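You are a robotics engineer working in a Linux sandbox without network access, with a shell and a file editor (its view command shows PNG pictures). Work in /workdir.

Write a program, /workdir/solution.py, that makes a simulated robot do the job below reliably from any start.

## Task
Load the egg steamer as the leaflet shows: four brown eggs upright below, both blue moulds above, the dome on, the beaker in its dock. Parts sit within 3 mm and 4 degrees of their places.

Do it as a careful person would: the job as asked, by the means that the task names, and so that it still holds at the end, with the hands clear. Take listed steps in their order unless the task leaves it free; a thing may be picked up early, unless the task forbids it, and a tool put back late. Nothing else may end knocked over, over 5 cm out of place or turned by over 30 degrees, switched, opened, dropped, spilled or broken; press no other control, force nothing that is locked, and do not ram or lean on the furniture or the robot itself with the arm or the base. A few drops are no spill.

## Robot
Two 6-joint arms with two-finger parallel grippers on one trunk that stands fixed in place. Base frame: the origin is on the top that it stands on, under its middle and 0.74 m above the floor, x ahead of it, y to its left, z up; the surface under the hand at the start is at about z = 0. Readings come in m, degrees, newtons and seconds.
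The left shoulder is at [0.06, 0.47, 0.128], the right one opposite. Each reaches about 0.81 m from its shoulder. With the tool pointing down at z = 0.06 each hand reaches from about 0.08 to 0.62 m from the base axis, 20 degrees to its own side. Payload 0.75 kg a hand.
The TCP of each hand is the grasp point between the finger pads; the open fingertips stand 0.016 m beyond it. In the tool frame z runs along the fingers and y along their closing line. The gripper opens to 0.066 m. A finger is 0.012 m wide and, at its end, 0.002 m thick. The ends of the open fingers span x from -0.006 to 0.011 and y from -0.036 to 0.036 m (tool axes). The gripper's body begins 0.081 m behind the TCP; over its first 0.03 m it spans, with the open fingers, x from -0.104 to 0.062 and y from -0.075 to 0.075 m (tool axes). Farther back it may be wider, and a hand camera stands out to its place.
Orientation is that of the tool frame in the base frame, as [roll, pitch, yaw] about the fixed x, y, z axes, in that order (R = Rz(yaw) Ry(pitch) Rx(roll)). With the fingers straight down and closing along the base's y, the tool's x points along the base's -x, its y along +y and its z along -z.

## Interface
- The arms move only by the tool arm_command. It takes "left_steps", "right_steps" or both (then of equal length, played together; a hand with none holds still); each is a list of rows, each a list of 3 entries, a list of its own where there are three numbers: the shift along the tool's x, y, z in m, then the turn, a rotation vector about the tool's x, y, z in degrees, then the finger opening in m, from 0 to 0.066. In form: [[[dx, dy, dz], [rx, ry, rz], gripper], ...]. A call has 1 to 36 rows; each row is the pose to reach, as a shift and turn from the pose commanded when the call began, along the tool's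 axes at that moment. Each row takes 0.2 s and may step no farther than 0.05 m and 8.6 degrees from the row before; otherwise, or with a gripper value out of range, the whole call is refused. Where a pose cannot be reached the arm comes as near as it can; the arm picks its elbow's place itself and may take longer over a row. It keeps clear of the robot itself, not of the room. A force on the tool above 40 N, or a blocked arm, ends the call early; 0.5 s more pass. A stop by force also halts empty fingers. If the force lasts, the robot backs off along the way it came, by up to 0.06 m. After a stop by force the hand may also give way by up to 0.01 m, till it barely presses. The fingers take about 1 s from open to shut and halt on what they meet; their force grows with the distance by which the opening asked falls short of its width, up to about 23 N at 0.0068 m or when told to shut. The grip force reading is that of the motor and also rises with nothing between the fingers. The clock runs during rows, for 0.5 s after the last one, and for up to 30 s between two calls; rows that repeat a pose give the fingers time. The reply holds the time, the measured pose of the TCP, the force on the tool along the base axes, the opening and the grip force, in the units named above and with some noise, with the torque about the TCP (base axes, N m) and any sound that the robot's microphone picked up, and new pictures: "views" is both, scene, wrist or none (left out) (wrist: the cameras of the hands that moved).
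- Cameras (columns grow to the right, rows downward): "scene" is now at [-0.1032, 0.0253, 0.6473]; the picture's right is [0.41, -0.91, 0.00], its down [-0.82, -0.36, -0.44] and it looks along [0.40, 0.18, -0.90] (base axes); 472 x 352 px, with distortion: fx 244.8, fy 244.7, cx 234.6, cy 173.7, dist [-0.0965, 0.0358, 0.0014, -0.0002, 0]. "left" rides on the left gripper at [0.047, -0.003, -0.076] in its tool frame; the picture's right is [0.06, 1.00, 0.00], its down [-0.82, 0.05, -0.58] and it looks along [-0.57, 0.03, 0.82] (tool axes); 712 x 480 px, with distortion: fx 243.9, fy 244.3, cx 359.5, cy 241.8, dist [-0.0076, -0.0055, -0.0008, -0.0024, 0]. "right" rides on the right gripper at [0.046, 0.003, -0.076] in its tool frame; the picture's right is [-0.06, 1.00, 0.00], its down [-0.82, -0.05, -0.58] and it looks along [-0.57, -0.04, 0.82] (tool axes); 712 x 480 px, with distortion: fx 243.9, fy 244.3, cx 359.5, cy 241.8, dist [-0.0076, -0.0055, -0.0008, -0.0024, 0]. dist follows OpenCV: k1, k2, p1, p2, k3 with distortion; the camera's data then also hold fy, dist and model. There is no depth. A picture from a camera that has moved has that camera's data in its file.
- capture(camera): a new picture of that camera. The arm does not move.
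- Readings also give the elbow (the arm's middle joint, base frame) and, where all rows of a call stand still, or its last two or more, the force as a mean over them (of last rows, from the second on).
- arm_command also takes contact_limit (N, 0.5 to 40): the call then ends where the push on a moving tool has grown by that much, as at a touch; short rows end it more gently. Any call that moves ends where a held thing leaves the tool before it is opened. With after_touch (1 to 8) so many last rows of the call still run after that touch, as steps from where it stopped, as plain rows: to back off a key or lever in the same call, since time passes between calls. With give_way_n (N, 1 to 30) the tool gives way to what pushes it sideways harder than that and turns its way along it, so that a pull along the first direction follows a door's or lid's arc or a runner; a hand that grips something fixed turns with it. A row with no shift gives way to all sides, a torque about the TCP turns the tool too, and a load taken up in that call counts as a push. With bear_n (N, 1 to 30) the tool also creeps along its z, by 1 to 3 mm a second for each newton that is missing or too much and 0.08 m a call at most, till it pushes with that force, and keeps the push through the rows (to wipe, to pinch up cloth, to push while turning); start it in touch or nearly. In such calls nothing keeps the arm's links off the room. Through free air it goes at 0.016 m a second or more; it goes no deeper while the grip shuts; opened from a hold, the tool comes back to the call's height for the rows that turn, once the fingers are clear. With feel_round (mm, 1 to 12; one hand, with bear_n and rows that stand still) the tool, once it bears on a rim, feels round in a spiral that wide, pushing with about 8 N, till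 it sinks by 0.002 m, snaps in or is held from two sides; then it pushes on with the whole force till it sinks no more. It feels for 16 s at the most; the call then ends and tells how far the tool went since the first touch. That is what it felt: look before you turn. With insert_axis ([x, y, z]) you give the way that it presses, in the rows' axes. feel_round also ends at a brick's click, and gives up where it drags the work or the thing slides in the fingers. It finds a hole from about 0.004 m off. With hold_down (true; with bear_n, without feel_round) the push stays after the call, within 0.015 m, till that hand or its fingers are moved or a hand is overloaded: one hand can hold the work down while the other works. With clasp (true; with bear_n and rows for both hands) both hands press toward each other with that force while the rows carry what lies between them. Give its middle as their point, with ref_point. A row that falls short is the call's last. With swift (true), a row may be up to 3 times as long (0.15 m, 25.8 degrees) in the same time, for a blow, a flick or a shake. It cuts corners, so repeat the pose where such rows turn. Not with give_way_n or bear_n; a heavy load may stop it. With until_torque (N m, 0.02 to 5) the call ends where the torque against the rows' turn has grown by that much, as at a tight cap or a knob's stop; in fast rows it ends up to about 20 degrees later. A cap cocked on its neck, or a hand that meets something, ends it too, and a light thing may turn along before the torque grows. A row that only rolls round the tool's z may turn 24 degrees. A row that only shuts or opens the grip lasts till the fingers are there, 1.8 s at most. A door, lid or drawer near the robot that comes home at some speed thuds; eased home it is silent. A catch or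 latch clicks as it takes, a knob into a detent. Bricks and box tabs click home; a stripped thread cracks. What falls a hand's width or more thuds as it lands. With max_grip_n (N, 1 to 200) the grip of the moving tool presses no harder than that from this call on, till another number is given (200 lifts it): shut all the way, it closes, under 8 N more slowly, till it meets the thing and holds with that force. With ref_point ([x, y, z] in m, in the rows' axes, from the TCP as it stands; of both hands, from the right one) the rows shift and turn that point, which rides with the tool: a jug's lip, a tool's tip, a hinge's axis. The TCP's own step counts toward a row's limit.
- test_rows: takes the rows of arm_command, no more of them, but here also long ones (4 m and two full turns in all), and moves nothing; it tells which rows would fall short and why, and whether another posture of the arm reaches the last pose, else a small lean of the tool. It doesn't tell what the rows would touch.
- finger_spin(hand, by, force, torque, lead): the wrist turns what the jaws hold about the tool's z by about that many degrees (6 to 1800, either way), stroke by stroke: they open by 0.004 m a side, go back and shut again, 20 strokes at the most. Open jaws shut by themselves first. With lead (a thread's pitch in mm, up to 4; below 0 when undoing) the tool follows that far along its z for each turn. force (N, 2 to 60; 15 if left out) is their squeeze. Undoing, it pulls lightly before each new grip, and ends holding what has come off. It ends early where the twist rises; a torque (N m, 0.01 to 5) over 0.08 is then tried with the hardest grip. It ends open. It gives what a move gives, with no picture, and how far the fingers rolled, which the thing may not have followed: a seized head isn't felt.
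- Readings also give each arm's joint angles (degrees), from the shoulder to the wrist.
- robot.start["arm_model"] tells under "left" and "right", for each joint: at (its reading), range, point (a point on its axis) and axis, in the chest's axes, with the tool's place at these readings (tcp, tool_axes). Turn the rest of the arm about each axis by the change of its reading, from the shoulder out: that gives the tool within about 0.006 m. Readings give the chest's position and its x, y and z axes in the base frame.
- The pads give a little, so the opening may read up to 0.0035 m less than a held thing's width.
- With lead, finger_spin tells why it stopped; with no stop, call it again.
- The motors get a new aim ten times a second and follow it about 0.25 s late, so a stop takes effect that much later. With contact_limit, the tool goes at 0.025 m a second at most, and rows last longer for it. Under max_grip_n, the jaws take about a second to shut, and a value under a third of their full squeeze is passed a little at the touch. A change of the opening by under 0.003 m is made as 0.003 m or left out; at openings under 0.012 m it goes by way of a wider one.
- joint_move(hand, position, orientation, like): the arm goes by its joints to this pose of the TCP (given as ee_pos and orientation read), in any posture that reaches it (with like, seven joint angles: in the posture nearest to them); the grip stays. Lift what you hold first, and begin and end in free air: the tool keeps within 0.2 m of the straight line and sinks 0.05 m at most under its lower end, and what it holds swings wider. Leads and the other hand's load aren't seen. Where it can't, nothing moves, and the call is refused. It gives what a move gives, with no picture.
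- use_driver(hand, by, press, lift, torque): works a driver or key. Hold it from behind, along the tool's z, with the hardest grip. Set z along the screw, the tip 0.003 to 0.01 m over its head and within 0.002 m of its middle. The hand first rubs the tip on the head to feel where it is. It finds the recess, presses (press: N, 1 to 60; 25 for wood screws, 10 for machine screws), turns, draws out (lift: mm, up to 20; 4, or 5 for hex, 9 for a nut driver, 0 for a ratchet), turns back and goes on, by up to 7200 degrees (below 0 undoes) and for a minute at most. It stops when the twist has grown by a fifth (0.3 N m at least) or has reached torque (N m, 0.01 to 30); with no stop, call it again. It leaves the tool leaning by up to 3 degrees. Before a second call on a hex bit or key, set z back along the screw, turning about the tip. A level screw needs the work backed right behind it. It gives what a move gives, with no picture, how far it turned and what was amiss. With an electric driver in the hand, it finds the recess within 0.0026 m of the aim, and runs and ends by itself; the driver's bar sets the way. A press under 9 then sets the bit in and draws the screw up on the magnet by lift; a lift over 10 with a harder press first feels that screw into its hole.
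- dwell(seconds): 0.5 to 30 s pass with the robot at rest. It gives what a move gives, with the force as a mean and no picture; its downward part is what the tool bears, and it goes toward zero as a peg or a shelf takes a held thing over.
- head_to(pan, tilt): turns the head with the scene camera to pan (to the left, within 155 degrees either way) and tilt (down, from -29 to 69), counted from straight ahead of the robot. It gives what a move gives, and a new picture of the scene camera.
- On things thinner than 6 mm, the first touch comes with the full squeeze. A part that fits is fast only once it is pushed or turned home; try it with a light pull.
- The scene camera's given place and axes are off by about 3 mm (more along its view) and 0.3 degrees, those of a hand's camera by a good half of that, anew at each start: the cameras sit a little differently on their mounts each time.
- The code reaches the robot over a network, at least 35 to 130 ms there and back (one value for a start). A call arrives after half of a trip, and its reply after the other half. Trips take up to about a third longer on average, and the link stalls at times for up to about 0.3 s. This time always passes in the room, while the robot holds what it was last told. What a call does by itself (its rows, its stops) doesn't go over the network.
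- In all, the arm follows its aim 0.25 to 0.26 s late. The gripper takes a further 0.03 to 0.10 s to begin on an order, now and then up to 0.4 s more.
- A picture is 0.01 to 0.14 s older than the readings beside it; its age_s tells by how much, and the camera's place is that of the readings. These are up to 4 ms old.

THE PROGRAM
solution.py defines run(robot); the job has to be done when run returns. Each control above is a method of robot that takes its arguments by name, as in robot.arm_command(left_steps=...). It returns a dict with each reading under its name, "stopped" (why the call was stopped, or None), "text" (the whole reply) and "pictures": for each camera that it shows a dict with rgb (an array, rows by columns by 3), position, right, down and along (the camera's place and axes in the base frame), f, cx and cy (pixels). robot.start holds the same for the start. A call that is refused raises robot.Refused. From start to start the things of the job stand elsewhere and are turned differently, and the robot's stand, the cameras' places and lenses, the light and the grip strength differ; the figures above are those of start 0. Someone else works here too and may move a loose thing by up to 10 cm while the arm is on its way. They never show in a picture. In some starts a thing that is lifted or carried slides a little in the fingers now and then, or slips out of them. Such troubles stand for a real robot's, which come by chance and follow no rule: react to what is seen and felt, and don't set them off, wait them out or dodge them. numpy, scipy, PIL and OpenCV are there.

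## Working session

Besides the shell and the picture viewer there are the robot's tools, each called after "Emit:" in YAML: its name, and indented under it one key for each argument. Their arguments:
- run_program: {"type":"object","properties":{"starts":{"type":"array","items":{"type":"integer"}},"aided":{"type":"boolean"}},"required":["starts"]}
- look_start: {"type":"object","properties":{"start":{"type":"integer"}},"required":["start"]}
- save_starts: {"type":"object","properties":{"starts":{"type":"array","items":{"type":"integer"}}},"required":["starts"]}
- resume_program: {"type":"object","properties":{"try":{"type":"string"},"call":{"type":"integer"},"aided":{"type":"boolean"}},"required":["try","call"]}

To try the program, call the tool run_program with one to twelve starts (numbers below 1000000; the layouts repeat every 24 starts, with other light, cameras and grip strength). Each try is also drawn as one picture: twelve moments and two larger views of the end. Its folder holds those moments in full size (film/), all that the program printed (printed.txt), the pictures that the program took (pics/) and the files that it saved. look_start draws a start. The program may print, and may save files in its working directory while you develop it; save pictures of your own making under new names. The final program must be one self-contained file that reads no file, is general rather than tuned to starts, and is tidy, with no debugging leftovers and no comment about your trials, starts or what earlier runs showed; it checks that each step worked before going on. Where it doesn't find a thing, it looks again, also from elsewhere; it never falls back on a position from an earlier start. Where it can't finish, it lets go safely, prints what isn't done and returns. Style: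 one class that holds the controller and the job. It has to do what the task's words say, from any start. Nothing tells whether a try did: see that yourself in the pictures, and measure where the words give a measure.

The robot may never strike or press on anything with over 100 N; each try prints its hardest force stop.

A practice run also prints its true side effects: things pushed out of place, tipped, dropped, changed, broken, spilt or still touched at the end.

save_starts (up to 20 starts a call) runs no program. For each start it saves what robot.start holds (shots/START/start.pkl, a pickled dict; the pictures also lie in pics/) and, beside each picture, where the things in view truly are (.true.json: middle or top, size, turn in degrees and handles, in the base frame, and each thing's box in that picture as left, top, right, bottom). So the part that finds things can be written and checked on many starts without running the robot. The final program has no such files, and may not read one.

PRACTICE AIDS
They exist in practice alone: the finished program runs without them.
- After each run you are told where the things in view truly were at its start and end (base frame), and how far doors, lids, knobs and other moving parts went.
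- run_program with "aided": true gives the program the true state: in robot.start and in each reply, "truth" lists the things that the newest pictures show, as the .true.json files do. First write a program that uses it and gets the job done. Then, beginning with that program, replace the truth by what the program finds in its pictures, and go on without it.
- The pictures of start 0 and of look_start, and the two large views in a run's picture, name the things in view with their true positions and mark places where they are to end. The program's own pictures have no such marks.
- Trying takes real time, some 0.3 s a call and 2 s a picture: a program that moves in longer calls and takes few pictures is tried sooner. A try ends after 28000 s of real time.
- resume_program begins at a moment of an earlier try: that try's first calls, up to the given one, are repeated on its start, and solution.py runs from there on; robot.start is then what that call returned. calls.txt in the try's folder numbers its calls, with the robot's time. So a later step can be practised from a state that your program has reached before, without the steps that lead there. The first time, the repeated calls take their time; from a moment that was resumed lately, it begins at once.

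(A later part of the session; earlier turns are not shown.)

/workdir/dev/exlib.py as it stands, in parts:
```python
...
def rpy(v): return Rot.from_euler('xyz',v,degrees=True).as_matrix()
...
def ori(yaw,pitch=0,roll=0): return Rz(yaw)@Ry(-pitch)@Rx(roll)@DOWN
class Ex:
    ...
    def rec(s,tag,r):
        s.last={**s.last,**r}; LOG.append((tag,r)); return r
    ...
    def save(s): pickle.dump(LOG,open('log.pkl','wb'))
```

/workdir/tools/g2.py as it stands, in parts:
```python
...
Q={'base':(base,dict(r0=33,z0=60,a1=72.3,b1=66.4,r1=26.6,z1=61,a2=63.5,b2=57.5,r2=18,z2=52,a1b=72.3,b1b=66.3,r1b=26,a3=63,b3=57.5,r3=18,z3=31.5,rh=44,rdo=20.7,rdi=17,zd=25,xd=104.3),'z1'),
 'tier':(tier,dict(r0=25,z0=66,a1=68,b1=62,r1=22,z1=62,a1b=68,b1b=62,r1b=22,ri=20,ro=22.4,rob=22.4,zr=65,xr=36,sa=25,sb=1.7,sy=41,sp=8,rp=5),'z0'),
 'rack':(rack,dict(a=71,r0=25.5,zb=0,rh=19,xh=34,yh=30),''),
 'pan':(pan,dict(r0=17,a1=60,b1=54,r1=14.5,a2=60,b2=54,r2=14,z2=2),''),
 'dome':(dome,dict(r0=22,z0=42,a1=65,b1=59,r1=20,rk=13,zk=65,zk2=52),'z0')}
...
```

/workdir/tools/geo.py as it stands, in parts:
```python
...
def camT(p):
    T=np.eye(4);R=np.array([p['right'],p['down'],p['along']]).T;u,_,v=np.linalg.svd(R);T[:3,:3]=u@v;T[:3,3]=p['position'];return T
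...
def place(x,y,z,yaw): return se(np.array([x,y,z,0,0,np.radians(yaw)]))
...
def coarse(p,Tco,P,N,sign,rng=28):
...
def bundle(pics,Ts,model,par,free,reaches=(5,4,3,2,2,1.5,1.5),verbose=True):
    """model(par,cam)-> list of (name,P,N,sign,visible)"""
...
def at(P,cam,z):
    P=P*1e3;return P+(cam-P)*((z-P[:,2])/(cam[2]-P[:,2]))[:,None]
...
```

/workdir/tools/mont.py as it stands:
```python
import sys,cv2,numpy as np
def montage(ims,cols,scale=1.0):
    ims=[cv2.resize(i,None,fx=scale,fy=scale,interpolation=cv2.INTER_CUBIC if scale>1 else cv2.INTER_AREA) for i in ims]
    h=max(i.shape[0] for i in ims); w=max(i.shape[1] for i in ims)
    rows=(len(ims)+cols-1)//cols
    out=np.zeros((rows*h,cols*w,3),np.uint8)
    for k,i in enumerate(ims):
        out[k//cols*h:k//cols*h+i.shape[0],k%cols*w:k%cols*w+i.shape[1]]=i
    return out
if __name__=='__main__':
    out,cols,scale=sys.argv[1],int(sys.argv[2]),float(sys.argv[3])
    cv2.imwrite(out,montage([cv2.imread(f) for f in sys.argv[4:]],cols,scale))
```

View /workdir/v/a.png

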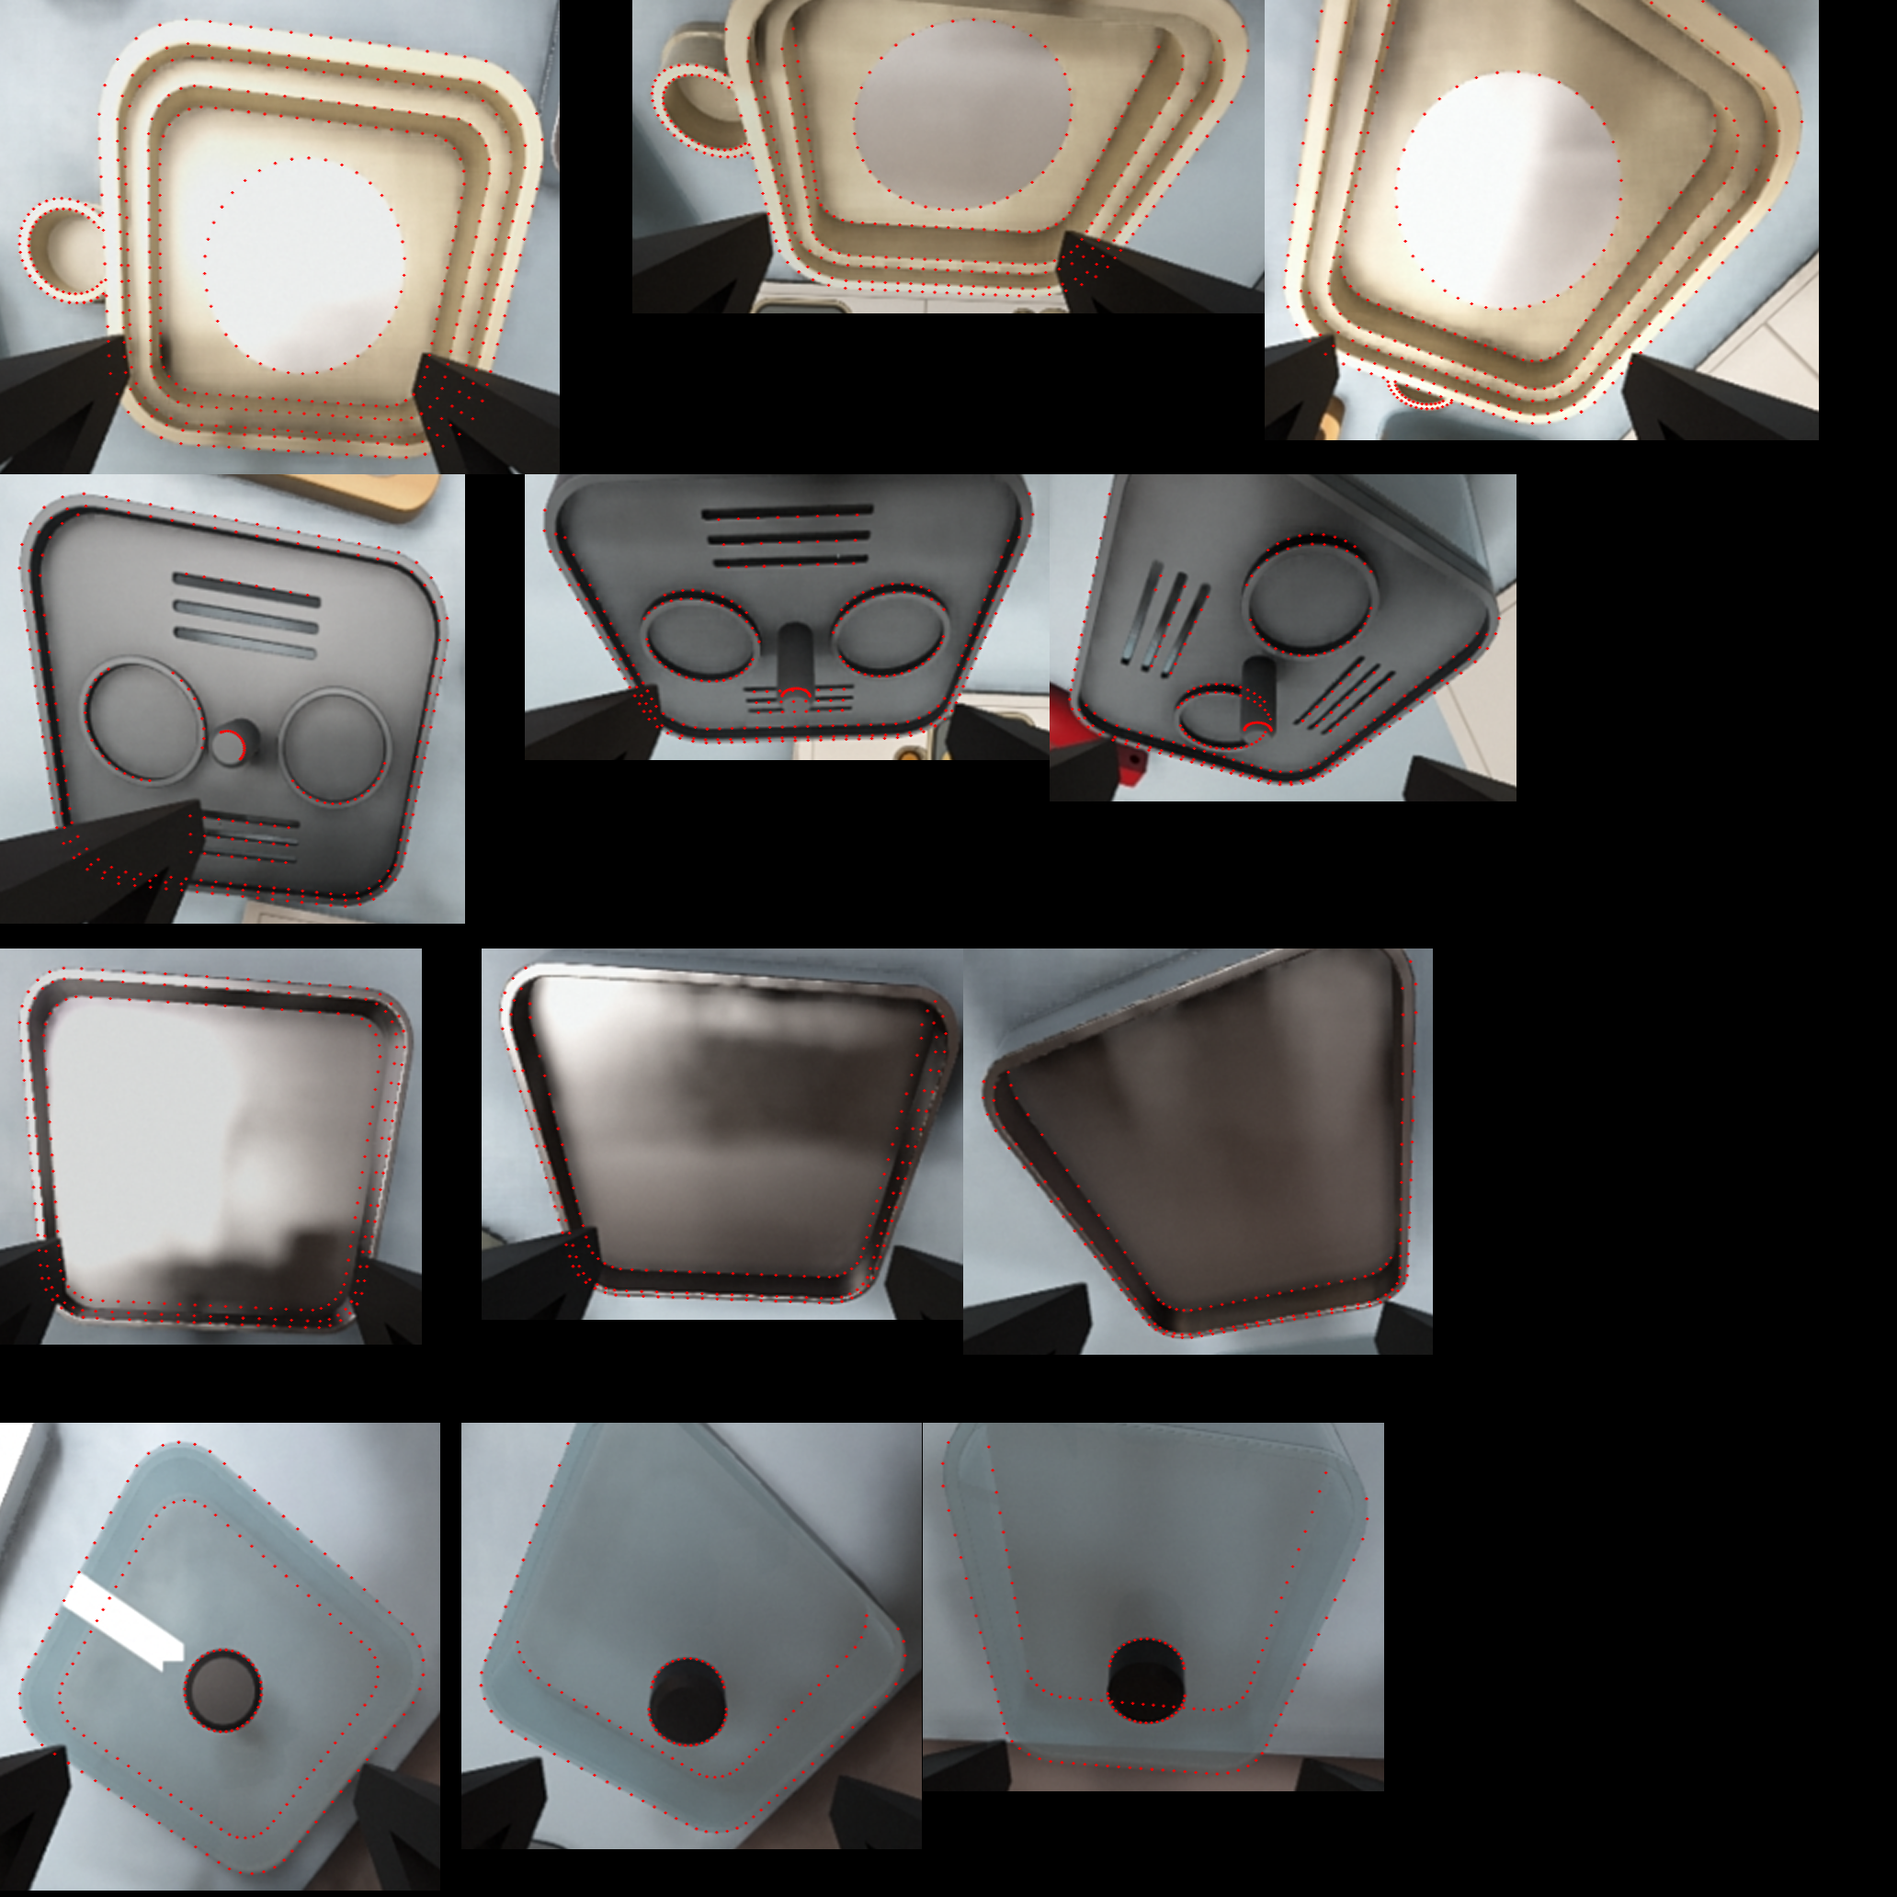

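```bash
cd /workdir
cat >> dev/exlib.py <<'E'
J6=[0,1,3,4,5,6]
class Kin:
    def __init__(s,start,h):
        M=start['arm_model'][h];s.h=h;s.at=np.radians(M['at'])[J6];c=np.array([0,0,.128])
        s.ax=np.array(M['axis'])[J6];s.ax/=np.linalg.norm(s.ax,axis=1)[:,None];s.pt=np.array(M['point'])[J6]+c
        s.E=np.eye(4);s.E[:3,:3]=Rot.from_matrix(np.array(M['tool_axes']).T).as_matrix();s.E[:3,3]=M['tcp']+c
    def fk(s,q,jac=False):
        T=np.eye(4);A=[];P=[]
        for i in range(6):
            A.append(T[:3,:3]@s.ax[i]);P.append(T[:3,:3]@s.pt[i]+T[:3,3])
            R=Rot.from_rotvec(s.ax[i]*(q[i]-s.at[i])).as_matrix();B=np.eye(4);B[:3,:3]=R;B[:3,3]=s.pt[i]-R@s.pt[i];T=T@B
        T=T@s.E
        if jac: A=np.array(A);return T,np.vstack([np.cross(A,T[:3,3]-np.array(P)).T,A.T])
        return T
    def ik(s,T,q):
        q=np.array(q,float)
        for _ in range(30):
            F,J=s.fk(q,True);e=np.r_[T[:3,3]-F[:3,3],Rot.from_matrix(T[:3,:3]@F[:3,:3].T).as_rotvec()]
            if abs(e).max()<1e-7: break
            q+=np.clip(np.linalg.solve(J,e),-.3,.3)
        return q
    def read(s,r):
        T=np.eye(4);T[:3,:3]=rpy(r[s.h+'_orientation']);T[:3,3]=r[s.h+'_ee_pos']
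        return s.ik(T,np.radians(r[s.h+'_joint angles'])[J6])
def TT(p,R):
    T=np.eye(4);T[:3,:3]=R;T[:3,3]=p;return T
class JEx(Ex):
    def __init__(s,robot):
        super().__init__(robot);s.k={h:Kin(robot.start,h) for h in s.g};s.cmd={}
    def jm(s,h,p,R,tag=''):
        r=s.r.joint_move(hand=h,position=[float(v) for v in p],orientation=[float(v) for v in Rot.from_matrix(R).as_euler('xyz',degrees=True)])
        s.cmd[h]=TT(p,R);r['cmd']=s.cmd[h];return s.rec(tag,r)
    def path(s,h,Ts,g=None,views='none',tag='',**kw):
        if g is not None: s.g[h]=g
        I=np.linalg.inv(s.cmd[h]);rows=[]
        for T in Ts:
            D=I@T;rows.append([[float(v) for v in D[:3,3]],[float(v) for v in Rot.from_matrix(D[:3,:3]).as_rotvec(degrees=True)],s.g[h]])
        r=s.r.arm_command(**{h+'_steps':rows},views=views,**kw);s.cmd[h]=Ts[-1];r['cmd']=Ts[-1];return s.rec(tag,r)
    def to(s,h,T,hold=0,step=0.04,**kw):
        A=s.cmd[h];w=Rot.from_matrix(A[:3,:3].T@T[:3,:3]).as_rotvec();d=T[:3,3]-A[:3,3]
        n=int(max(1,np.ceil(np.linalg.norm(d)/step),np.ceil(np.degrees(np.linalg.norm(w))/7.5)))
        Ts=[TT(A[:3,3]+d*k/n,A[:3,:3]@Rot.from_rotvec(w*k/n).as_matrix()) for k in range(1,n+1)]
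        return s.path(h,Ts+[T]*hold,**kw)
E
cat > dev/ex3.py <<'E'
def run(robot):
    e=JEx(robot);h='left';k=e.k[h]
    b=[t for t in robot.start['truth'] if t['name']=='egg steamer base'][0]['centre']
    p=np.array([b[0]+0.01,b[1]+0.01,0.14]);R=ori(0,-5)
    r=e.jm(h,p,R,'jm');print(r['text'])
    q0=k.ik(e.cmd[h],k.read(r));print('q0',np.degrees(q0))
    def show(tag,r):
        qc=k.ik(e.cmd[h],q0);print(tag,r['t'],'cmd',np.round(np.degrees(qc-q0),2),'lag',np.round(np.degrees(qc-k.read(r)),2),r[h+'_force'])
    show('jm',r)
    r=e.rec('dw',robot.dwell(seconds=2));show('dwell',r)
    u=np.radians([1,1,-1,1,1,1])
    for a in [1.5,2,1.7,1.4,1.1,.8,.5,.2,-.1,-.4,-1,-2,-1.6,-1.2,-.8,-.4,0,.4,1,2]:
        r=e.path(h,[k.fk(q0+u*a)],tag='step',views='wrist');show(a,r)
    r=e.rec('dw',robot.dwell(seconds=2));show('dwell',r)
    for g in (0.05,0.035,0.02,0.01,0.0,0.066):
        r=e.path(h,[e.cmd[h]]*2,g=g,tag='grip',views='wrist');print(g,r['t'],r['left_finger_gap'],r['left_finger_force'])
    for yaw,pitch,dx,dy,z in [(0,-14,0.03,0,.16),(0,25,-.05,0,.14),(-90,-10,0,0,.14),(-90,25,0,.05,.14),(-150,0,0,0,.15),(-40,0,0,0,.25),(60,0,0,0,.15),(100,-10,0,0,.13),(90,20,0,-.04,.16),(0,0,0,0,.3)]:
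        r=e.to(h,TT([b[0]+dx,b[1]+dy+.02,z],ori(yaw,pitch)),tag='var',views='wrist',hold=1);show(yaw,r)
    e.save()
E
cat dev/exlib.py dev/ex3.py > solution.py
```

```text
(no output)
```

Emit:
run_program:
  starts: [1]
  aided: true

```text
start 1: the program ran to its end; ended at 57 s after 39 calls; force stops 0; side effects: none; picture: runs/006_start1/film.png
truly, at the start (base frame, m): egg steamer base middle [0.383, 0.24, 0.031], turned -81.0 degrees; water pan middle [0.242, 0.437, 0.01], turned -90.0 degrees; egg rack middle [0.428, 0.455, 0.025], turned -89.0 degrees; brown egg middle [0.162, 0.128, 0.028], turned -5.0 degrees; brown egg middle [0.284, 0.037, 0.031], turned -96.0 degrees; brown egg middle [0.209, -0.024, 0.031], turned -96.0 degrees; brown egg middle [0.106, 0.195, 0.028], turned -160.0 degrees; upper tier middle [0.428, 0.01, 0.045], turned -87.0 degrees; blue egg bite mould middle [0.223, 0.304, 0.015], turned 164.0 degrees; blue egg bite mould middle [0.11, 0.315, 0.015], turned 89.0 degrees; steamer dome middle [0.241, 0.602, 0.034], turned 6.0 degrees; water beaker middle [0.255, 0.171, 0.03], turned 167.0 degrees; waffle iron base middle [0.382, -0.49, 0.045], turned -90.0 degrees; leaflet middle [0.619, -0.46, 0.133], turned -90.0 degrees; upper waffle plate middle [0.44, -0.305, 0.023], turned -90.0 degrees; lower waffle plate middle [0.305, -0.305, 0.006], turned -90.0 degrees
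truly, at the end (base frame, m): egg steamer base middle [0.383, 0.24, 0.031], turned -81.0 degrees; water pan middle [0.242, 0.437, 0.01], turned -90.0 degrees; egg rack middle [0.428, 0.455, 0.025], turned -89.0 degrees; brown egg middle [0.162, 0.128, 0.028], turned -5.0 degrees; brown egg middle [0.284, 0.037, 0.031], turned -96.0 degrees; brown egg middle [0.209, -0.024, 0.031], turned -96.0 degrees; brown egg middle [0.106, 0.195, 0.028], turned -160.0 degrees; upper tier middle [0.428, 0.01, 0.045], turned -87.0 degrees; blue egg bite mould middle [0.223, 0.304, 0.015], turned 164.0 degrees; blue egg bite mould middle [0.11, 0.315, 0.015], turned 89.0 degrees; steamer dome middle [0.241, 0.602, 0.034], turned 6.0 degrees; water beaker middle [0.255, 0.171, 0.03], turned 167.0 degrees; waffle iron base middle [0.382, -0.49, 0.045], turned -90.0 degrees; leaflet middle [0.619, -0.46, 0.133], turned -90.0 degrees; upper waffle plate middle [0.44, -0.305, 0.023], turned -90.0 degrees; lower waffle plate middle [0.305, -0.305, 0.006], turned -90.0 degrees
.4 12.2 cmd [-0.4 -0.4  0.4 -0.4 -0.4 -0.4] lag [-0.09 -1.68 -0.14 -0.26 -0.08 -0.22] [3.1, -1.4, -2.1]
-1 13.0 cmd [-1. -1.  1. -1. -1. -1.] lag [-0.07 -1.58 -0.13 -0.32 -0.05 -0.22] [6.2, -4.4, 1.2]
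-2 13.8 cmd [-2. -2.  2. -2. -2. -2.] lag [-0.   -1.67  0.05 -0.31 -0.29  0.14] [6.5, -3.9, 0.7]
-1.6 14.7 cmd [-1.6 -1.6  1.6 -1.6 -1.6 -1.6] lag [ 0.39 -1.25 -0.37  0.08  0.11  0.53] [1.4, -1.2, -1.2]
-1.2 15.5 cmd [-1.2 -1.2  1.2 -1.2 -1.2 -1.2] lag [ 0.2  -0.85 -0.67  0.25  0.07  0.49] [-3.9, 2.0, -1.7]
-0.8 16.3 cmd [-0.8 -0.8  0.8 -0.8 -0.8 -0.8] lag [ 0.14 -0.45 -0.6   0.31  0.17 -0.01] [-4.4, 3.0, -0.9]
-0.4 17.2 cmd [-0.4 -0.4  0.4 -0.4 -0.4 -0.4] lag [ 0.32 -0.11 -0.96  0.03  0.52  0.09] [-4.2, 2.0, -1.6]
0 18.1 cmd [0. 0. 0. 0. 0. 0.] lag [ 0.12 -0.22 -0.84  0.34  0.5  -0.09] [-4.8, 3.1, -1.3]
0.4 18.9 cmd [ 0.4  0.4 -0.4  0.4  0.4  0.4] lag [ 0.34 -0.07 -1.    0.09  0.48  0.15] [-4.4, 2.9, -0.6]
1 19.8 cmd [ 1.  1. -1.  1.  1.  1.] lag [ 0.27 -0.18 -0.77  0.14  0.23  0.16] [-3.5, 3.6, -0.6]
2 20.7 cmd [ 2.  2. -2.  2.  2.  2.] lag [ 0.24 -0.29 -0.74  0.17  0.26  0.29] [-4.0, 3.3, -1.4]
dwell 23.3 cmd [ 2.  2. -2.  2.  2.  2.] lag [ 0.19 -0.44 -0.57  0.18  0.11  0.14] [-4.2, 2.7, -1.3]
0.05 24.5 0.05 0.1
0.035 25.7 0.035 0.1
0.02 26.9 0.02 0.1
0.01 28.2 0.0099 0.0
0.0 29.4 0.0 25.8
0.066 31.2 0.0657 0.0
0 32.4 cmd [ -4.5    7.03 -13.21   3.77  14.37  -4.08] lag [ 0.08 -0.62 -0.28  0.28 -0.03  0.01] [-5.5, 4.1, -2.4]
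0 34.5 cmd [ 15.94 -22.7   31.38 -25.86 -27.91  28.11] lag [ 0.18 -1.06 -0.1  -0.3  -0.23 -0.1 ] [3.4, -4.2, 0.8]
-90 37.9 cmd [  5.05  -1.47   2.52 -10.79   0.85 -82.82] lag [-0.1  -0.44 -0.45 -0.32 -0.   -0.07] [-4.7, 3.6, -1.5]
-90 39.7 cmd [ -18.91  -13.73   21.5    24.16  -15.55 -119.02] lag [-0.07 -1.49  0.17  0.42 -0.31 -0.16] [6.3, -2.0, 0.1]
-150 42.4 cmd [   0.94   -5.74    5.75   -2.76   -4.31 -148.52] lag [ 0.29 -0.13 -0.87 -0.27  0.2   0.06] [-5.1, 2.2, -1.3]
-40 46.2 cmd [  0.92  -7.04 -11.8   -2.72  14.59 -38.55] lag [ 0.08 -0.97 -0.56  0.   -0.08  0.28] [-2.1, 0.8, -3.0]
60 49.8 cmd [ 0.9  -5.73  5.73 -2.67 -4.29 61.42] lag [ 0.01 -0.09 -0.2  -0.02 -0.11  0.61] [-0.5, -0.5, 2.1]
100 51.9 cmd [ -3.11  -8.64  14.1    5.89 -15.86  94.2 ] lag [-0.32 -1.24 -0.27  0.13 -0.09 -0.08] [5.6, -3.5, -0.4]
90 53.7 cmd [ 12.45   7.26 -12.4  -16.86  14.97 103.29] lag [ 0.01  0.08 -1.39 -0.43  0.73 -0.25] [-4.3, 4.7, -1.6]
0 57.1 cmd [  0.91  -5.09 -24.08  -2.69  24.92   1.44] lag [-0.25 -0.97 -0.68  0.09  0.14 -0.42] [-2.6, 0.1, -3.8]
```

```bash
cd /workdir; grep -v '^right\|^chest\|^left_' runs/006_start1/printed.txt | head -18; cat > tools/g3.py <<'E'
import sys;sys.path.insert(0,'tools');sys.path.insert(0,'dev')
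from geo import *
from g2 import Q
from exlib import *
L=pickle.load(open(sys.argv[1]+'/log.pkl','rb'))
b=[t for t in L[0][1]['truth'] if t['name']=='egg steamer base'][0]
W=place(*b['centre'][:2],0,b['yaw'])@place(-0.023,0,0,0)
m=Q['base'][0];q=pickle.load(open('v/base0.pkl','rb'))[1]
k=Kin(L[0][1],'left');out=[];Er=None
for i,(tag,r) in enumerate(L):
    if i==0 or 'left' not in r['pictures']: continue
    p=r['pictures']['left'];C0=camT(p)
    if Er is None or tag=='var':
        T=np.linalg.inv(C0)@W;cs=m(q,np.linalg.inv(T)[:3,3]*1e3);v=np.concatenate([np.broadcast_to(c[4],len(c[1])) for c in cs])
        T=coarse(p,T,np.vstack([c[1] for c in cs])[v],np.vstack([c[2] for c in cs])[v],np.concatenate([np.full(len(c[1]),c[3]) for c in cs])[v])
    else: T=np.linalg.inv(C0@Er)@W
    (T,),_=bundle([p],[T],m,q,[],reaches=(4,3,2,1.5,1.5),verbose=False)
    C=W@np.linalg.inv(T);Er=np.linalg.inv(C0)@C
    qr=k.read(r);F=k.fk(qr);Ft=F@np.linalg.inv(C0)@C0; X=np.linalg.inv(F)@C0
    qt=k.ik(C@np.linalg.inv(X),qr);Ft=k.fk(qt)
    print(i,tag,'q',np.degrees(qr).round(1),'dq',np.degrees(qt-qr),'tcp',(Ft[:3,3]-F[:3,3])*1e3,Rot.from_matrix(Ft[:3,:3]@F[:3,:3].T).as_rotvec(degrees=True))
    out.append((tag,qr,C0,C,r['cmd']))
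pickle.dump(out,open(sys.argv[1]+'/cams.pkl','wb'))
E
python3 tools/g3.py runs/006_start1
```

```text
t: 1.2
head pan, tilt: [34.3, 54.0]
q0 [32.11932892 12.27742116 91.13314221  2.71363986 80.8757974  31.5355022 ]
jm 1.2 cmd [0. 0. 0. 0. 0. 0.] lag [ 0.12 -0.09 -0.2   0.03 -0.08  0.23] [0.6, -0.7, 2.6]
dwell 3.9 cmd [0. 0. 0. 0. 0. 0.] lag [ 0.09 -0.13 -0.29  0.02  0.05  0.11] [0.6, -0.2, 1.7]
1.5 4.7 cmd [ 1.5  1.5 -1.5  1.5  1.5  1.5] lag [ 0.09 -0.02 -1.09  0.32  0.38  0.05] [-5.6, 2.9, -1.8]
2 5.5 cmd [ 2.  2. -2.  2.  2.  2.] lag [ 0.09 -0.15 -0.91  0.32  0.19  0.12] [-4.9, 4.0, -0.6]
1.7 6.4 cmd [ 1.7  1.7 -1.7  1.7  1.7  1.7] lag [-0.2  -0.47 -0.58  0.02 -0.12 -0.17] [-2.5, 2.3, -0.5]
1.4 7.2 cmd [ 1.4  1.4 -1.4  1.4  1.4  1.4] lag [-0.18 -0.78 -0.3   0.1   0.09 -0.11] [3.4, -2.2, 1.6]
1.1 8.0 cmd [ 1.1  1.1 -1.1  1.1  1.1  1.1] lag [ 0.07 -1.07 -0.03 -0.22 -0.17  0.15] [0.8, -1.0, -0.2]
0.8 8.8 cmd [ 0.8  0.8 -0.8  0.8  0.8  0.8] lag [-0.26 -1.31  0.01  0.02 -0.39 -0.15] [4.0, -3.8, 1.6]
0.5 9.7 cmd [ 0.5  0.5 -0.5  0.5  0.5  0.5] lag [-0.18 -1.68  0.16 -0.02 -0.51 -0.2 ] [4.8, -4.9, 0.7]
0.2 10.5 cmd [ 0.2  0.2 -0.2  0.2  0.2  0.2] lag [-0.07 -1.58 -0.16 -0.24 -0.16 -0.1 ] [6.5, -3.5, 1.2]
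-0.1 11.3 cmd [-0.1 -0.1  0.1 -0.1 -0.1 -0.1] lag [-0.24 -1.57 -0.09 -0.04 -0.01 -0.16] [6.5, -3.7, 1.2]
-0.4 12.2 cmd [-0.4 -0.4  0.4 -0.4 -0.4 -0.4] lag [-0.09 -1.68 -0.14 -0.26 -0.08 -0.22] [3.1, -1.4, -2.1]
-1 13.0 cmd [-1. -1.  1. -1. -1. -1.] lag [-0.07 -1.58 -0.13 -0.32 -0.05 -0.22] [6.2, -4.4, 1.2]
-2 13.8 cmd [-2. -2.  2. -2. -2. -2.] lag [-0.   -1.67  0.05 -0.31 -0.29  0.14] [6.5, -3.9, 0.7]
-1.6 14.7 cmd [-1.6 -1.6  1.6 -1.6 -1.6 -1.6] lag [ 0.39 -1.25 -0.37  0.08  0.11  0.53] [1.4, -1.2, -1.2]
3 step q [33.5 13.8 90.7  3.9 82.  33. ] dq [-1.36 -0.6  -0.24  2.91  1.1  -2.38] tcp [-2.14  0.57  6.6 ] [-2.6   1.73 -0.39]
4 step q [34.  14.4 90.   4.4 82.7 33.4] dq [-1.34 -0.53 -0.27  3.04  1.16 -2.38] tcp [-2.37  0.14  6.47] [-2.67  1.9  -0.39]
5 step q [34.  14.4 90.   4.4 82.7 33.4] dq [-1.27 -0.5  -0.29  3.1   1.18 -2.39] tcp [-2.8  -0.48  6.41] [-2.71  1.95 -0.46]
6 step q [33.7 14.5 90.   4.  82.2 33. ] dq [-1.24 -0.52 -0.3   3.1   1.28 -2.4 ] tcp [-3.19 -0.45  6.55] [-2.66  2.01 -0.49]
7 step q [33.1 14.4 90.1  4.  82.1 32.5] dq [-1.16 -0.52 -0.26  3.04  1.15 -2.37] tcp [-3.14 -0.86  6.28] [-2.66  1.87 -0.54]
8 step q [33.2 14.4 90.3  3.5 82.1 32.5] dq [-1.2  -0.5  -0.25  3.    1.16 -2.35] tcp [-3.   -0.51  5.98] [-2.6   1.9  -0.48]
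9 step q [32.8 14.5 90.5  3.2 81.9 32.2] dq [-1.19 -0.45 -0.34  2.98  1.19 -2.32] tcp [-2.78 -0.68  6.06] [-2.59  1.87 -0.45]
10 step q [32.4 14.1 91.1  3.1 81.2 31.8] dq [-1.22 -0.5  -0.26  3.03  1.15 -2.37] tcp [-2.95 -0.59  6.  ] [-2.64  1.86 -0.45]
11 step q [32.3 13.7 91.3  2.7 80.8 31.6] dq [-1.25 -0.48 -0.29  3.07  1.21 -2.42] tcp [-3.02 -0.44  5.91] [-2.63  1.93 -0.46]
12 step q [31.8 13.6 91.7  2.6 80.6 31.4] dq [-1.16 -0.51 -0.26  2.98  1.13 -2.33] tcp [-3.09 -0.75  5.82] [-2.58  1.8  -0.46]
13 step q [31.2 12.9 92.3  2.  79.9 30.8] dq [-1.21 -0.44 -0.35  3.08  1.3  -2.37] tcp [-3.27 -0.69  5.72] [-2.58  1.96 -0.44]
14 step q [30.1 11.9 93.1  1.  79.2 29.4] dq [-1.18 -0.52 -0.26  3.1   1.18 -2.46] tcp [-3.54 -0.93  5.57] [-2.64  1.83 -0.54]
15 step q [30.1 11.9 93.1  1.  79.2 29.4] dq [-1.24 -0.53 -0.22  3.05  1.16 -2.45] tcp [-3.37 -0.36  5.47] [-2.59  1.81 -0.48]
16 step q [30.7 11.9 93.   1.3 79.6 29.8] dq [-1.2  -0.58 -0.13  2.95  1.05 -2.4 ] tcp [-3.35 -0.28  5.41] [-2.54  1.73 -0.5 ]
17 step q [31.2 11.9 92.5  1.6 79.9 30.7] dq [-1.22 -0.53 -0.19  2.97  1.12 -2.41] tcp [-3.28 -0.15  5.4 ] [-2.52  1.8  -0.51]
18 step q [31.4 12.  92.5  2.3 80.  31. ] dq [-1.23 -0.49 -0.28  2.93  1.19 -2.39] tcp [-2.97 -0.16  5.71] [-2.49  1.79 -0.52]
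19 step q [32.  12.5 92.   2.4 80.4 31.6] dq [-1.22 -0.58 -0.18  2.98  1.11 -2.4 ] tcp [-3.24 -0.22  5.88] [-2.57  1.78 -0.51]
20 step q [32.2 12.7 91.7  3.  80.8 31.8] dq [-1.25 -0.52 -0.25  2.96  1.18 -2.38] tcp [-2.94 -0.09  5.96] [-2.54  1.82 -0.48]
21 step q [32.8 13.5 90.9  3.6 81.6 32.4] dq [-1.14 -0.52 -0.24  2.91  1.09 -2.32] tcp [-2.99 -0.67  6.01] [-2.55  1.76 -0.55]
22 step q [33.9 14.6 89.9  4.5 82.6 33.3] dq [-1.38 -0.56 -0.23  3.    1.05 -2.56] tcp [-2.01  0.35  6.44] [-2.73  1.78 -0.53]
24 grip q [33.9 14.6 89.8  4.7 82.6 33.3] dq [-1.24 -0.52 -0.27  3.02  1.18 -2.36] tcp [-2.76 -0.38  6.52] [-2.65  1.89 -0.49]
25 grip q [34.  14.7 89.7  4.5 83.  33.6] dq [-1.27 -0.44 -0.36  3.06  1.23 -2.37] tcp [-2.58 -0.45  6.37] [-2.66  1.97 -0.46]
26 grip q [34.  14.8 89.6  4.7 83.  33.5] dq [-1.26 -0.45 -0.35  3.05  1.23 -2.36] tcp [-2.55 -0.45  6.44] [-2.66  1.95 -0.47]
27 grip q [34.  14.8 89.6  4.5 83.  33.6] dq [-1.29 -0.44 -0.38  3.08  1.25 -2.39] tcp [-2.48 -0.42  6.47] [-2.68  1.98 -0.46]
28 grip q [34.  14.8 89.6  4.5 82.9 33.6] dq [-1.29 -0.47 -0.33  3.09  1.21 -2.39] tcp [-2.54 -0.37  6.46] [-2.71  1.96 -0.44]
29 grip q [34.  14.8 89.5  4.6 82.9 33.6] dq [-1.27 -0.51 -0.25  3.08  1.15 -2.42] tcp [-2.74 -0.32  6.36] [-2.71  1.93 -0.49]
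30 var q [27.5 19.9 78.2  6.2 95.3 27.4] dq [-1.3  -0.34 -0.51  2.98  1.25 -2.37] tcp [-1.81 -0.15  7.02] [-3.12  1.66 -0.75]
31 var q [ 47.9  -9.4 122.6 -22.8  53.2  59.7] dq [-0.88 -0.85  0.15  3.11  0.99 -2.38] tcp [-5.91  3.12  0.52] [-0.76  2.19  0.23]
32 var q [ 37.3  11.2  94.1  -7.8  81.7 -51.2] dq [-1.89 -1.41  0.76  3.14  0.35 -2.83] tcp [-3.84  5.    4.83] [-2.71  1.98 -0.05]
33 var q [ 13.3   0.  112.5  26.5  65.6 -87.3] dq [-1.94 -0.25 -0.35  2.65  1.46 -2.75] tcp [1.84 3.12 7.01] [-2.58  0.07 -0.16]
34 var q [  32.8    6.7   97.8    0.2   76.4 -117. ] dq [-1.69 -0.12 -0.72  2.81  1.29 -2.77] tcp [0.14 1.89 4.78] [-2.17  1.78 -0.44]
35 var q [33.   6.2 79.9 -0.  95.6 -7.3] dq [-1.46 -0.43 -0.51  3.    1.38 -2.52] tcp [-3.71  1.59  5.88] [-2.39  1.96 -1.33]
36 var q [33.   6.6 97.1  0.1 76.7 92.3] dq [-1.25 -0.01 -1.01  3.14  1.48 -2.46] tcp [-1.44 -1.83  5.52] [-2.41  1.99 -0.52]
37 var q [ 29.3   4.9 105.5   8.5  65.1 125.8] dq [-1.2   0.   -1.01  2.77  1.4  -2.18] tcp [ 0.9  -1.67  6.34] [-2.19  1.23 -0.24]
38 var q [ 44.6  19.5  80.1 -13.7  95.1 135.1] dq [-1.08  0.31 -1.28  2.9   1.3  -2.34] tcp [-1.71 -1.58  2.33] [-1.89  2.95 -0.4 ]
39 var q [ 33.3   8.2  67.7  -0.1 105.7  33.4] dq [-1.34  0.   -1.21  3.04  1.7  -2.42] tcp [-3.38  0.81  6.44] [-2.3   1.98 -1.9 ]
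```

```bash
cd /workdir
cat > dev/ex4.py <<'E'
def run(robot):
    e=JEx(robot);rng=np.random.default_rng(1)
    for h,sg in (('left',1),('right',-1)):
        k=e.k[h]
        e.jm(h,[0.38,0.4*sg,0.25],ori(0),'jm')
        q0=k.ik(e.cmd[h],k.read(e.last))
        if h=='left':
            u=np.radians([1,1,-1,1,1,1])
            for a in [2]+list(2+0.05*np.arange(1,17)): e.path(h,[k.fk(q0+u*a)],tag='tiny')
            for _ in range(5): e.path(h,[e.cmd[h]],tag='rest')
            for _ in range(3): e.rec('rest',robot.dwell(seconds=1))
        for p,yaw,pitch in [([.38,.25,.16],0,0),([.15,.05,.14],-60,0),([.25,.45,.14],0,0),([.45,.55,.13],20,0),([.43,-.05,.2],-40,10),([.15,.25,.14],-90,-10),([.35,.15,.28],-90,20)]:
            if h=='right' and p[0]>.44: continue
            T=TT([p[0],p[1]*sg,p[2]],ori(yaw*sg,pitch));e.to(h,T,tag='go');q0=k.ik(T,k.read(e.last))
            s=rng.choice([-1,1],6)
            for a in (1,1.3,-1,-1.3): e.path(h,[k.fk(q0+np.radians(s*a*np.array([1,2,1.6,1,1,1])))],tag='band'+h)
        e.to(h,TT([0.38,0.5*sg,0.3],ori(0)),tag='go')
    e.save()
E
cat dev/exlib.py dev/ex4.py > solution.py
```

```text
(no output)
```

Emit:
run_program:
  starts: [0,5]

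```text
start 0: the program crashed; ended at 25 s after 30 calls; force stops 0; side effects: none; picture: runs/007_start0/film.png
truly, at the start (base frame, m): egg steamer base middle [0.367, 0.244, 0.031], turned -92.0 degrees; water pan middle [0.265, 0.435, 0.01], turned -90.0 degrees; egg rack middle [0.506, 0.58, 0.025], turned -165.0 degrees; brown egg middle [0.096, 0.021, 0.028], turned 125.0 degrees; brown egg middle [0.107, 0.098, 0.028], turned -41.0 degrees; brown egg middle [0.153, -0.089, 0.028], turned 26.0 degrees; brown egg middle [0.299, 0.011, 0.031], turned -90.0 degrees; upper tier middle [0.419, 0.047, 0.045], turned -86.0 degrees; blue egg bite mould middle [0.24, 0.165, 0.015], turned 22.0 degrees; blue egg bite mould middle [0.167, 0.287, 0.015], turned -49.0 degrees; steamer dome middle [0.266, 0.608, 0.034], turned 87.0 degrees; water beaker middle [0.128, 0.204, 0.03], turned 128.0 degrees; waffle iron base middle [0.382, -0.49, 0.045], turned -90.0 degrees; leaflet middle [0.619, -0.46, 0.133], turned -90.0 degrees; upper waffle plate middle [0.44, -0.305, 0.023], turned -90.0 degrees; lower waffle plate middle [0.305, -0.305, 0.006], turned -90.0 degrees
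truly, at the end (base frame, m): egg steamer base middle [0.367, 0.244, 0.031], turned -92.0 degrees; water pan middle [0.265, 0.435, 0.01], turned -90.0 degrees; egg rack middle [0.506, 0.58, 0.025], turned -165.0 degrees; brown egg middle [0.096, 0.021, 0.028], turned 125.0 degrees; brown egg middle [0.107, 0.098, 0.028], turned -41.0 degrees; brown egg middle [0.153, -0.089, 0.028], turned 26.0 degrees; brown egg middle [0.299, 0.011, 0.031], turned -90.0 degrees; upper tier middle [0.419, 0.047, 0.045], turned -86.0 degrees; blue egg bite mould middle [0.24, 0.165, 0.015], turned 22.0 degrees; blue egg bite mould middle [0.167, 0.287, 0.015], turned -49.0 degrees; steamer dome middle [0.266, 0.608, 0.034], turned 87.0 degrees; water beaker middle [0.128, 0.204, 0.03], turned 128.0 degrees; waffle iron base middle [0.382, -0.49, 0.045], turned -90.0 degrees; leaflet middle [0.615, 0.26, 0.133], turned -92.0 degrees; leaflet middle [0.619, -0.46, 0.133], turned -90.0 degrees; upper waffle plate middle [0.44, -0.305, 0.023], turned -90.0 degrees
Traceback (most recent call last):
  File "solution.py", line 90, in run
    for a in (1,1.3,-1,-1.3): e.path(h,[k.fk(q0+np.radians(s*a*np.array([1,2,1.6,1,1,1])))],tag='band'+h)
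                              ~~~~~~^^^^^^^^^^^^^^^^^^^^^^^^^^^^^^^^^^^^^^^^^^^^^^^^^^^^^^^^^^^^^^^^^^^^^
  File "solution.py", line 69, in path
    r=s.r.arm_command(**{h+'_steps':rows},views=views,**kw);s.cmd[h]=Ts[-1];r['cmd']=Ts[-1];return s.rec(tag,r)
Refused: row 1 steps farther than a row can; nothing moved

start 5: the program crashed; ended at 26 s after 30 calls; force stops 0; side effects: none; picture: runs/007_start5/film.png
truly, at the start (base frame, m): egg steamer base middle [0.349, 0.238, 0.031], turned -88.0 degrees; water pan middle [0.254, 0.446, 0.01], turned 72.0 degrees; egg rack middle [0.419, 0.447, 0.025], turned -90.0 degrees; brown egg middle [0.223, 0.183, 0.028], turned -158.0 degrees; brown egg middle [0.149, -0.049, 0.028], turned -29.0 degrees; brown egg middle [0.231, 0.011, 0.031], turned -90.0 degrees; brown egg middle [0.299, 0.011, 0.031], turned -90.0 degrees; upper tier middle [0.546, 0.046, 0.045], turned -84.0 degrees; blue egg bite mould middle [0.103, 0.261, 0.015], turned 178.0 degrees; blue egg bite mould middle [0.213, 0.264, 0.015], turned -14.0 degrees; steamer dome middle [0.295, 0.61, 0.034], turned 4.0 degrees; water beaker middle [0.151, 0.072, 0.03], turned 164.0 degrees; waffle iron base middle [0.382, -0.49, 0.045], turned -90.0 degrees; leaflet middle [0.619, -0.46, 0.133], turned -90.0 degrees; upper waffle plate middle [0.44, -0.305, 0.023], turned -90.0 degrees; lower waffle plate middle [0.305, -0.305, 0.006], turned -90.0 degrees
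truly, at the end (base frame, m): egg steamer base middle [0.349, 0.238, 0.031], turned -88.0 degrees; water pan middle [0.254, 0.446, 0.01], turned 72.0 degrees; egg rack middle [0.419, 0.447, 0.025], turned -90.0 degrees; brown egg middle [0.223, 0.183, 0.028], turned -158.0 degrees; brown egg middle [0.149, -0.049, 0.028], turned -29.0 degrees; brown egg middle [0.231, 0.011, 0.031], turned -90.0 degrees; brown egg middle [0.299, 0.011, 0.031], turned -90.0 degrees; upper tier middle [0.546, 0.046, 0.045], turned -84.0 degrees; blue egg bite mould middle [0.103, 0.261, 0.015], turned 178.0 degrees; blue egg bite mould middle [0.213, 0.264, 0.015], turned -14.0 degrees; steamer dome middle [0.295, 0.61, 0.034], turned 4.0 degrees; water beaker middle [0.151, 0.072, 0.03], turned 164.0 degrees; waffle iron base middle [0.382, -0.49, 0.045], turned -90.0 degrees; leaflet middle [0.619, -0.46, 0.133], turned -90.0 degrees; leaflet middle [0.619, 0.362, 0.133], turned -90.0 degrees; upper waffle plate middle [0.44, -0.305, 0.023], turned -90.0 degrees
Traceback (most recent call last):
  File "solution.py", line 90, in run
    for a in (1,1.3,-1,-1.3): e.path(h,[k.fk(q0+np.radians(s*a*np.array([1,2,1.6,1,1,1])))],tag='band'+h)
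                              ~~~~~~^^^^^^^^^^^^^^^^^^^^^^^^^^^^^^^^^^^^^^^^^^^^^^^^^^^^^^^^^^^^^^^^^^^^^
  File "solution.py", line 69, in path
    r=s.r.arm_command(**{h+'_steps':rows},views=views,**kw);s.cmd[h]=Ts[-1];r['cmd']=Ts[-1];return s.rec(tag,r)
Refused: row 1 steps farther than a row can; nothing moved
```

```bash
cd /workdir; python3 - <<'E'
s=open('dev/ex4.py').read()
s=s.replace("e.path(h,[k.fk(q0+np.radians(s*a*np.array([1,2,1.6,1,1,1])))],tag='band'+h)","e.to(h,k.fk(q0+np.radians(s*a*np.array([1,2,1.6,1,1,1]))),tag='band'+h)")
s=s.replace("    e.save()\n","""    e.to('left',TT([0.25,0.15,0.18],ori(0)),tag='go')
    e.to('right',TT([0.25,-0.1,0.2],ori(90,35)),tag='go')
    for yaw in (0,-90): 
        e.to('left',TT([0.25,0.15,0.18],ori(yaw)),tag='go');e.rec('see',robot.capture(camera='right'))
    e.to('right',TT([0.38,-0.5,0.3],ori(0)),tag='go')
    h='left';e.to(h,TT([0.12,-0.0,0.2],ori(-70)),tag='go') 
    e.to(h,TT([0.33,0.345,0.2],ori(0)),tag='go') if 0 else None
    e.save()
""")
open('dev/ex4.py','w').write(s)
E
cat dev/exlib.py dev/ex4.py > solution.py
```

```text
(no output)
```

Emit:
run_program:
  starts: [0,5]
  aided: true

```text
start 0: the program ran to its end; ended at 115 s after 102 calls; force stops 0; side effects: none; picture: runs/008_start0/film.png
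truly, at the start (base frame, m): egg steamer base middle [0.367, 0.244, 0.031], turned -92.0 degrees; water pan middle [0.265, 0.435, 0.01], turned -90.0 degrees; egg rack middle [0.506, 0.58, 0.025], turned -165.0 degrees; brown egg middle [0.096, 0.021, 0.028], turned 125.0 degrees; brown egg middle [0.107, 0.098, 0.028], turned -41.0 degrees; brown egg middle [0.153, -0.089, 0.028], turned 26.0 degrees; brown egg middle [0.299, 0.011, 0.031], turned -90.0 degrees; upper tier middle [0.419, 0.047, 0.045], turned -86.0 degrees; blue egg bite mould middle [0.24, 0.165, 0.015], turned 22.0 degrees; blue egg bite mould middle [0.167, 0.287, 0.015], turned -49.0 degrees; steamer dome middle [0.266, 0.608, 0.034], turned 87.0 degrees; water beaker middle [0.128, 0.204, 0.03], turned 128.0 degrees; waffle iron base middle [0.382, -0.49, 0.045], turned -90.0 degrees; leaflet middle [0.619, -0.46, 0.133], turned -90.0 degrees; upper waffle plate middle [0.44, -0.305, 0.023], turned -90.0 degrees; lower waffle plate middle [0.305, -0.305, 0.006], turned -90.0 degrees
truly, at the end (base frame, m): egg steamer base middle [0.367, 0.244, 0.031], turned -92.0 degrees; water pan middle [0.265, 0.435, 0.01], turned -90.0 degrees; egg rack middle [0.506, 0.58, 0.025], turned -165.0 degrees; brown egg middle [0.096, 0.021, 0.028], turned 125.0 degrees; brown egg middle [0.107, 0.098, 0.028], turned -41.0 degrees; brown egg middle [0.153, -0.089, 0.028], turned 26.0 degrees; upper tier middle [0.419, 0.047, 0.045], turned -86.0 degrees; blue egg bite mould middle [0.24, 0.165, 0.015], turned 22.0 degrees; blue egg bite mould middle [0.167, 0.287, 0.015], turned -49.0 degrees; steamer dome middle [0.266, 0.608, 0.034], turned 87.0 degrees; water beaker middle [0.128, 0.204, 0.03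], turned 128.0 degrees; wooden egg holder middle [0.265, 0.045, 0.01], turned -90.0 degrees; waffle iron base middle [0.382, -0.49, 0.045], turned -90.0 degrees; drip tray middle [0.267, -0.64, 0.01], turned -90.0 degrees; overflow ring middle [0.42, -0.665, 0.005], turned -90.0 degrees; waffle iron top middle [0.344, -0.14, 0.012], turned -90.0 degrees

start 5: the program ran to its end; ended at 118 s after 102 calls; force stops 0; side effects: none; picture: runs/008_start5/film.png
truly, at the start (base frame, m): egg steamer base middle [0.349, 0.238, 0.031], turned -88.0 degrees; water pan middle [0.254, 0.446, 0.01], turned 72.0 degrees; egg rack middle [0.419, 0.447, 0.025], turned -90.0 degrees; brown egg middle [0.223, 0.183, 0.028], turned -158.0 degrees; brown egg middle [0.149, -0.049, 0.028], turned -29.0 degrees; brown egg middle [0.231, 0.011, 0.031], turned -90.0 degrees; brown egg middle [0.299, 0.011, 0.031], turned -90.0 degrees; upper tier middle [0.546, 0.046, 0.045], turned -84.0 degrees; blue egg bite mould middle [0.103, 0.261, 0.015], turned 178.0 degrees; blue egg bite mould middle [0.213, 0.264, 0.015], turned -14.0 degrees; steamer dome middle [0.295, 0.61, 0.034], turned 4.0 degrees; water beaker middle [0.151, 0.072, 0.03], turned 164.0 degrees; waffle iron base middle [0.382, -0.49, 0.045], turned -90.0 degrees; leaflet middle [0.619, -0.46, 0.133], turned -90.0 degrees; upper waffle plate middle [0.44, -0.305, 0.023], turned -90.0 degrees; lower waffle plate middle [0.305, -0.305, 0.006], turned -90.0 degrees
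truly, at the end (base frame, m): egg steamer base middle [0.39, 0.159, 0.031], turned -87.0 degrees; water pan middle [0.254, 0.446, 0.01], turned 72.0 degrees; egg rack middle [0.419, 0.447, 0.025], turned -90.0 degrees; brown egg middle [0.223, 0.183, 0.028], turned -158.0 degrees; brown egg middle [0.149, -0.049, 0.028], turned -29.0 degrees; brown egg middle [0.231, 0.011, 0.031], turned -90.0 degrees; brown egg middle [0.299, 0.011, 0.031], turned -90.0 degrees; upper tier middle [0.546, 0.046, 0.045], turned -84.0 degrees; blue egg bite mould middle [0.103, 0.261, 0.015], turned 178.0 degrees; blue egg bite mould middle [0.213, 0.264, 0.015], turned -14.0 degrees; steamer dome middle [0.295, 0.61, 0.034], turned 4.0 degrees; water beaker middle [0.151, 0.072, 0.03], turned 164.0 degrees; wooden egg holder middle [0.265, 0.045, 0.01], turned -90.0 degrees; waffle iron base middle [0.382, -0.49, 0.045], turned -90.0 degrees; drip tray middle [0.267, -0.64, 0.01], turned -90.0 degrees; overflow ring middle [0.42, -0.665, 0.005], turned -90.0 degrees
```

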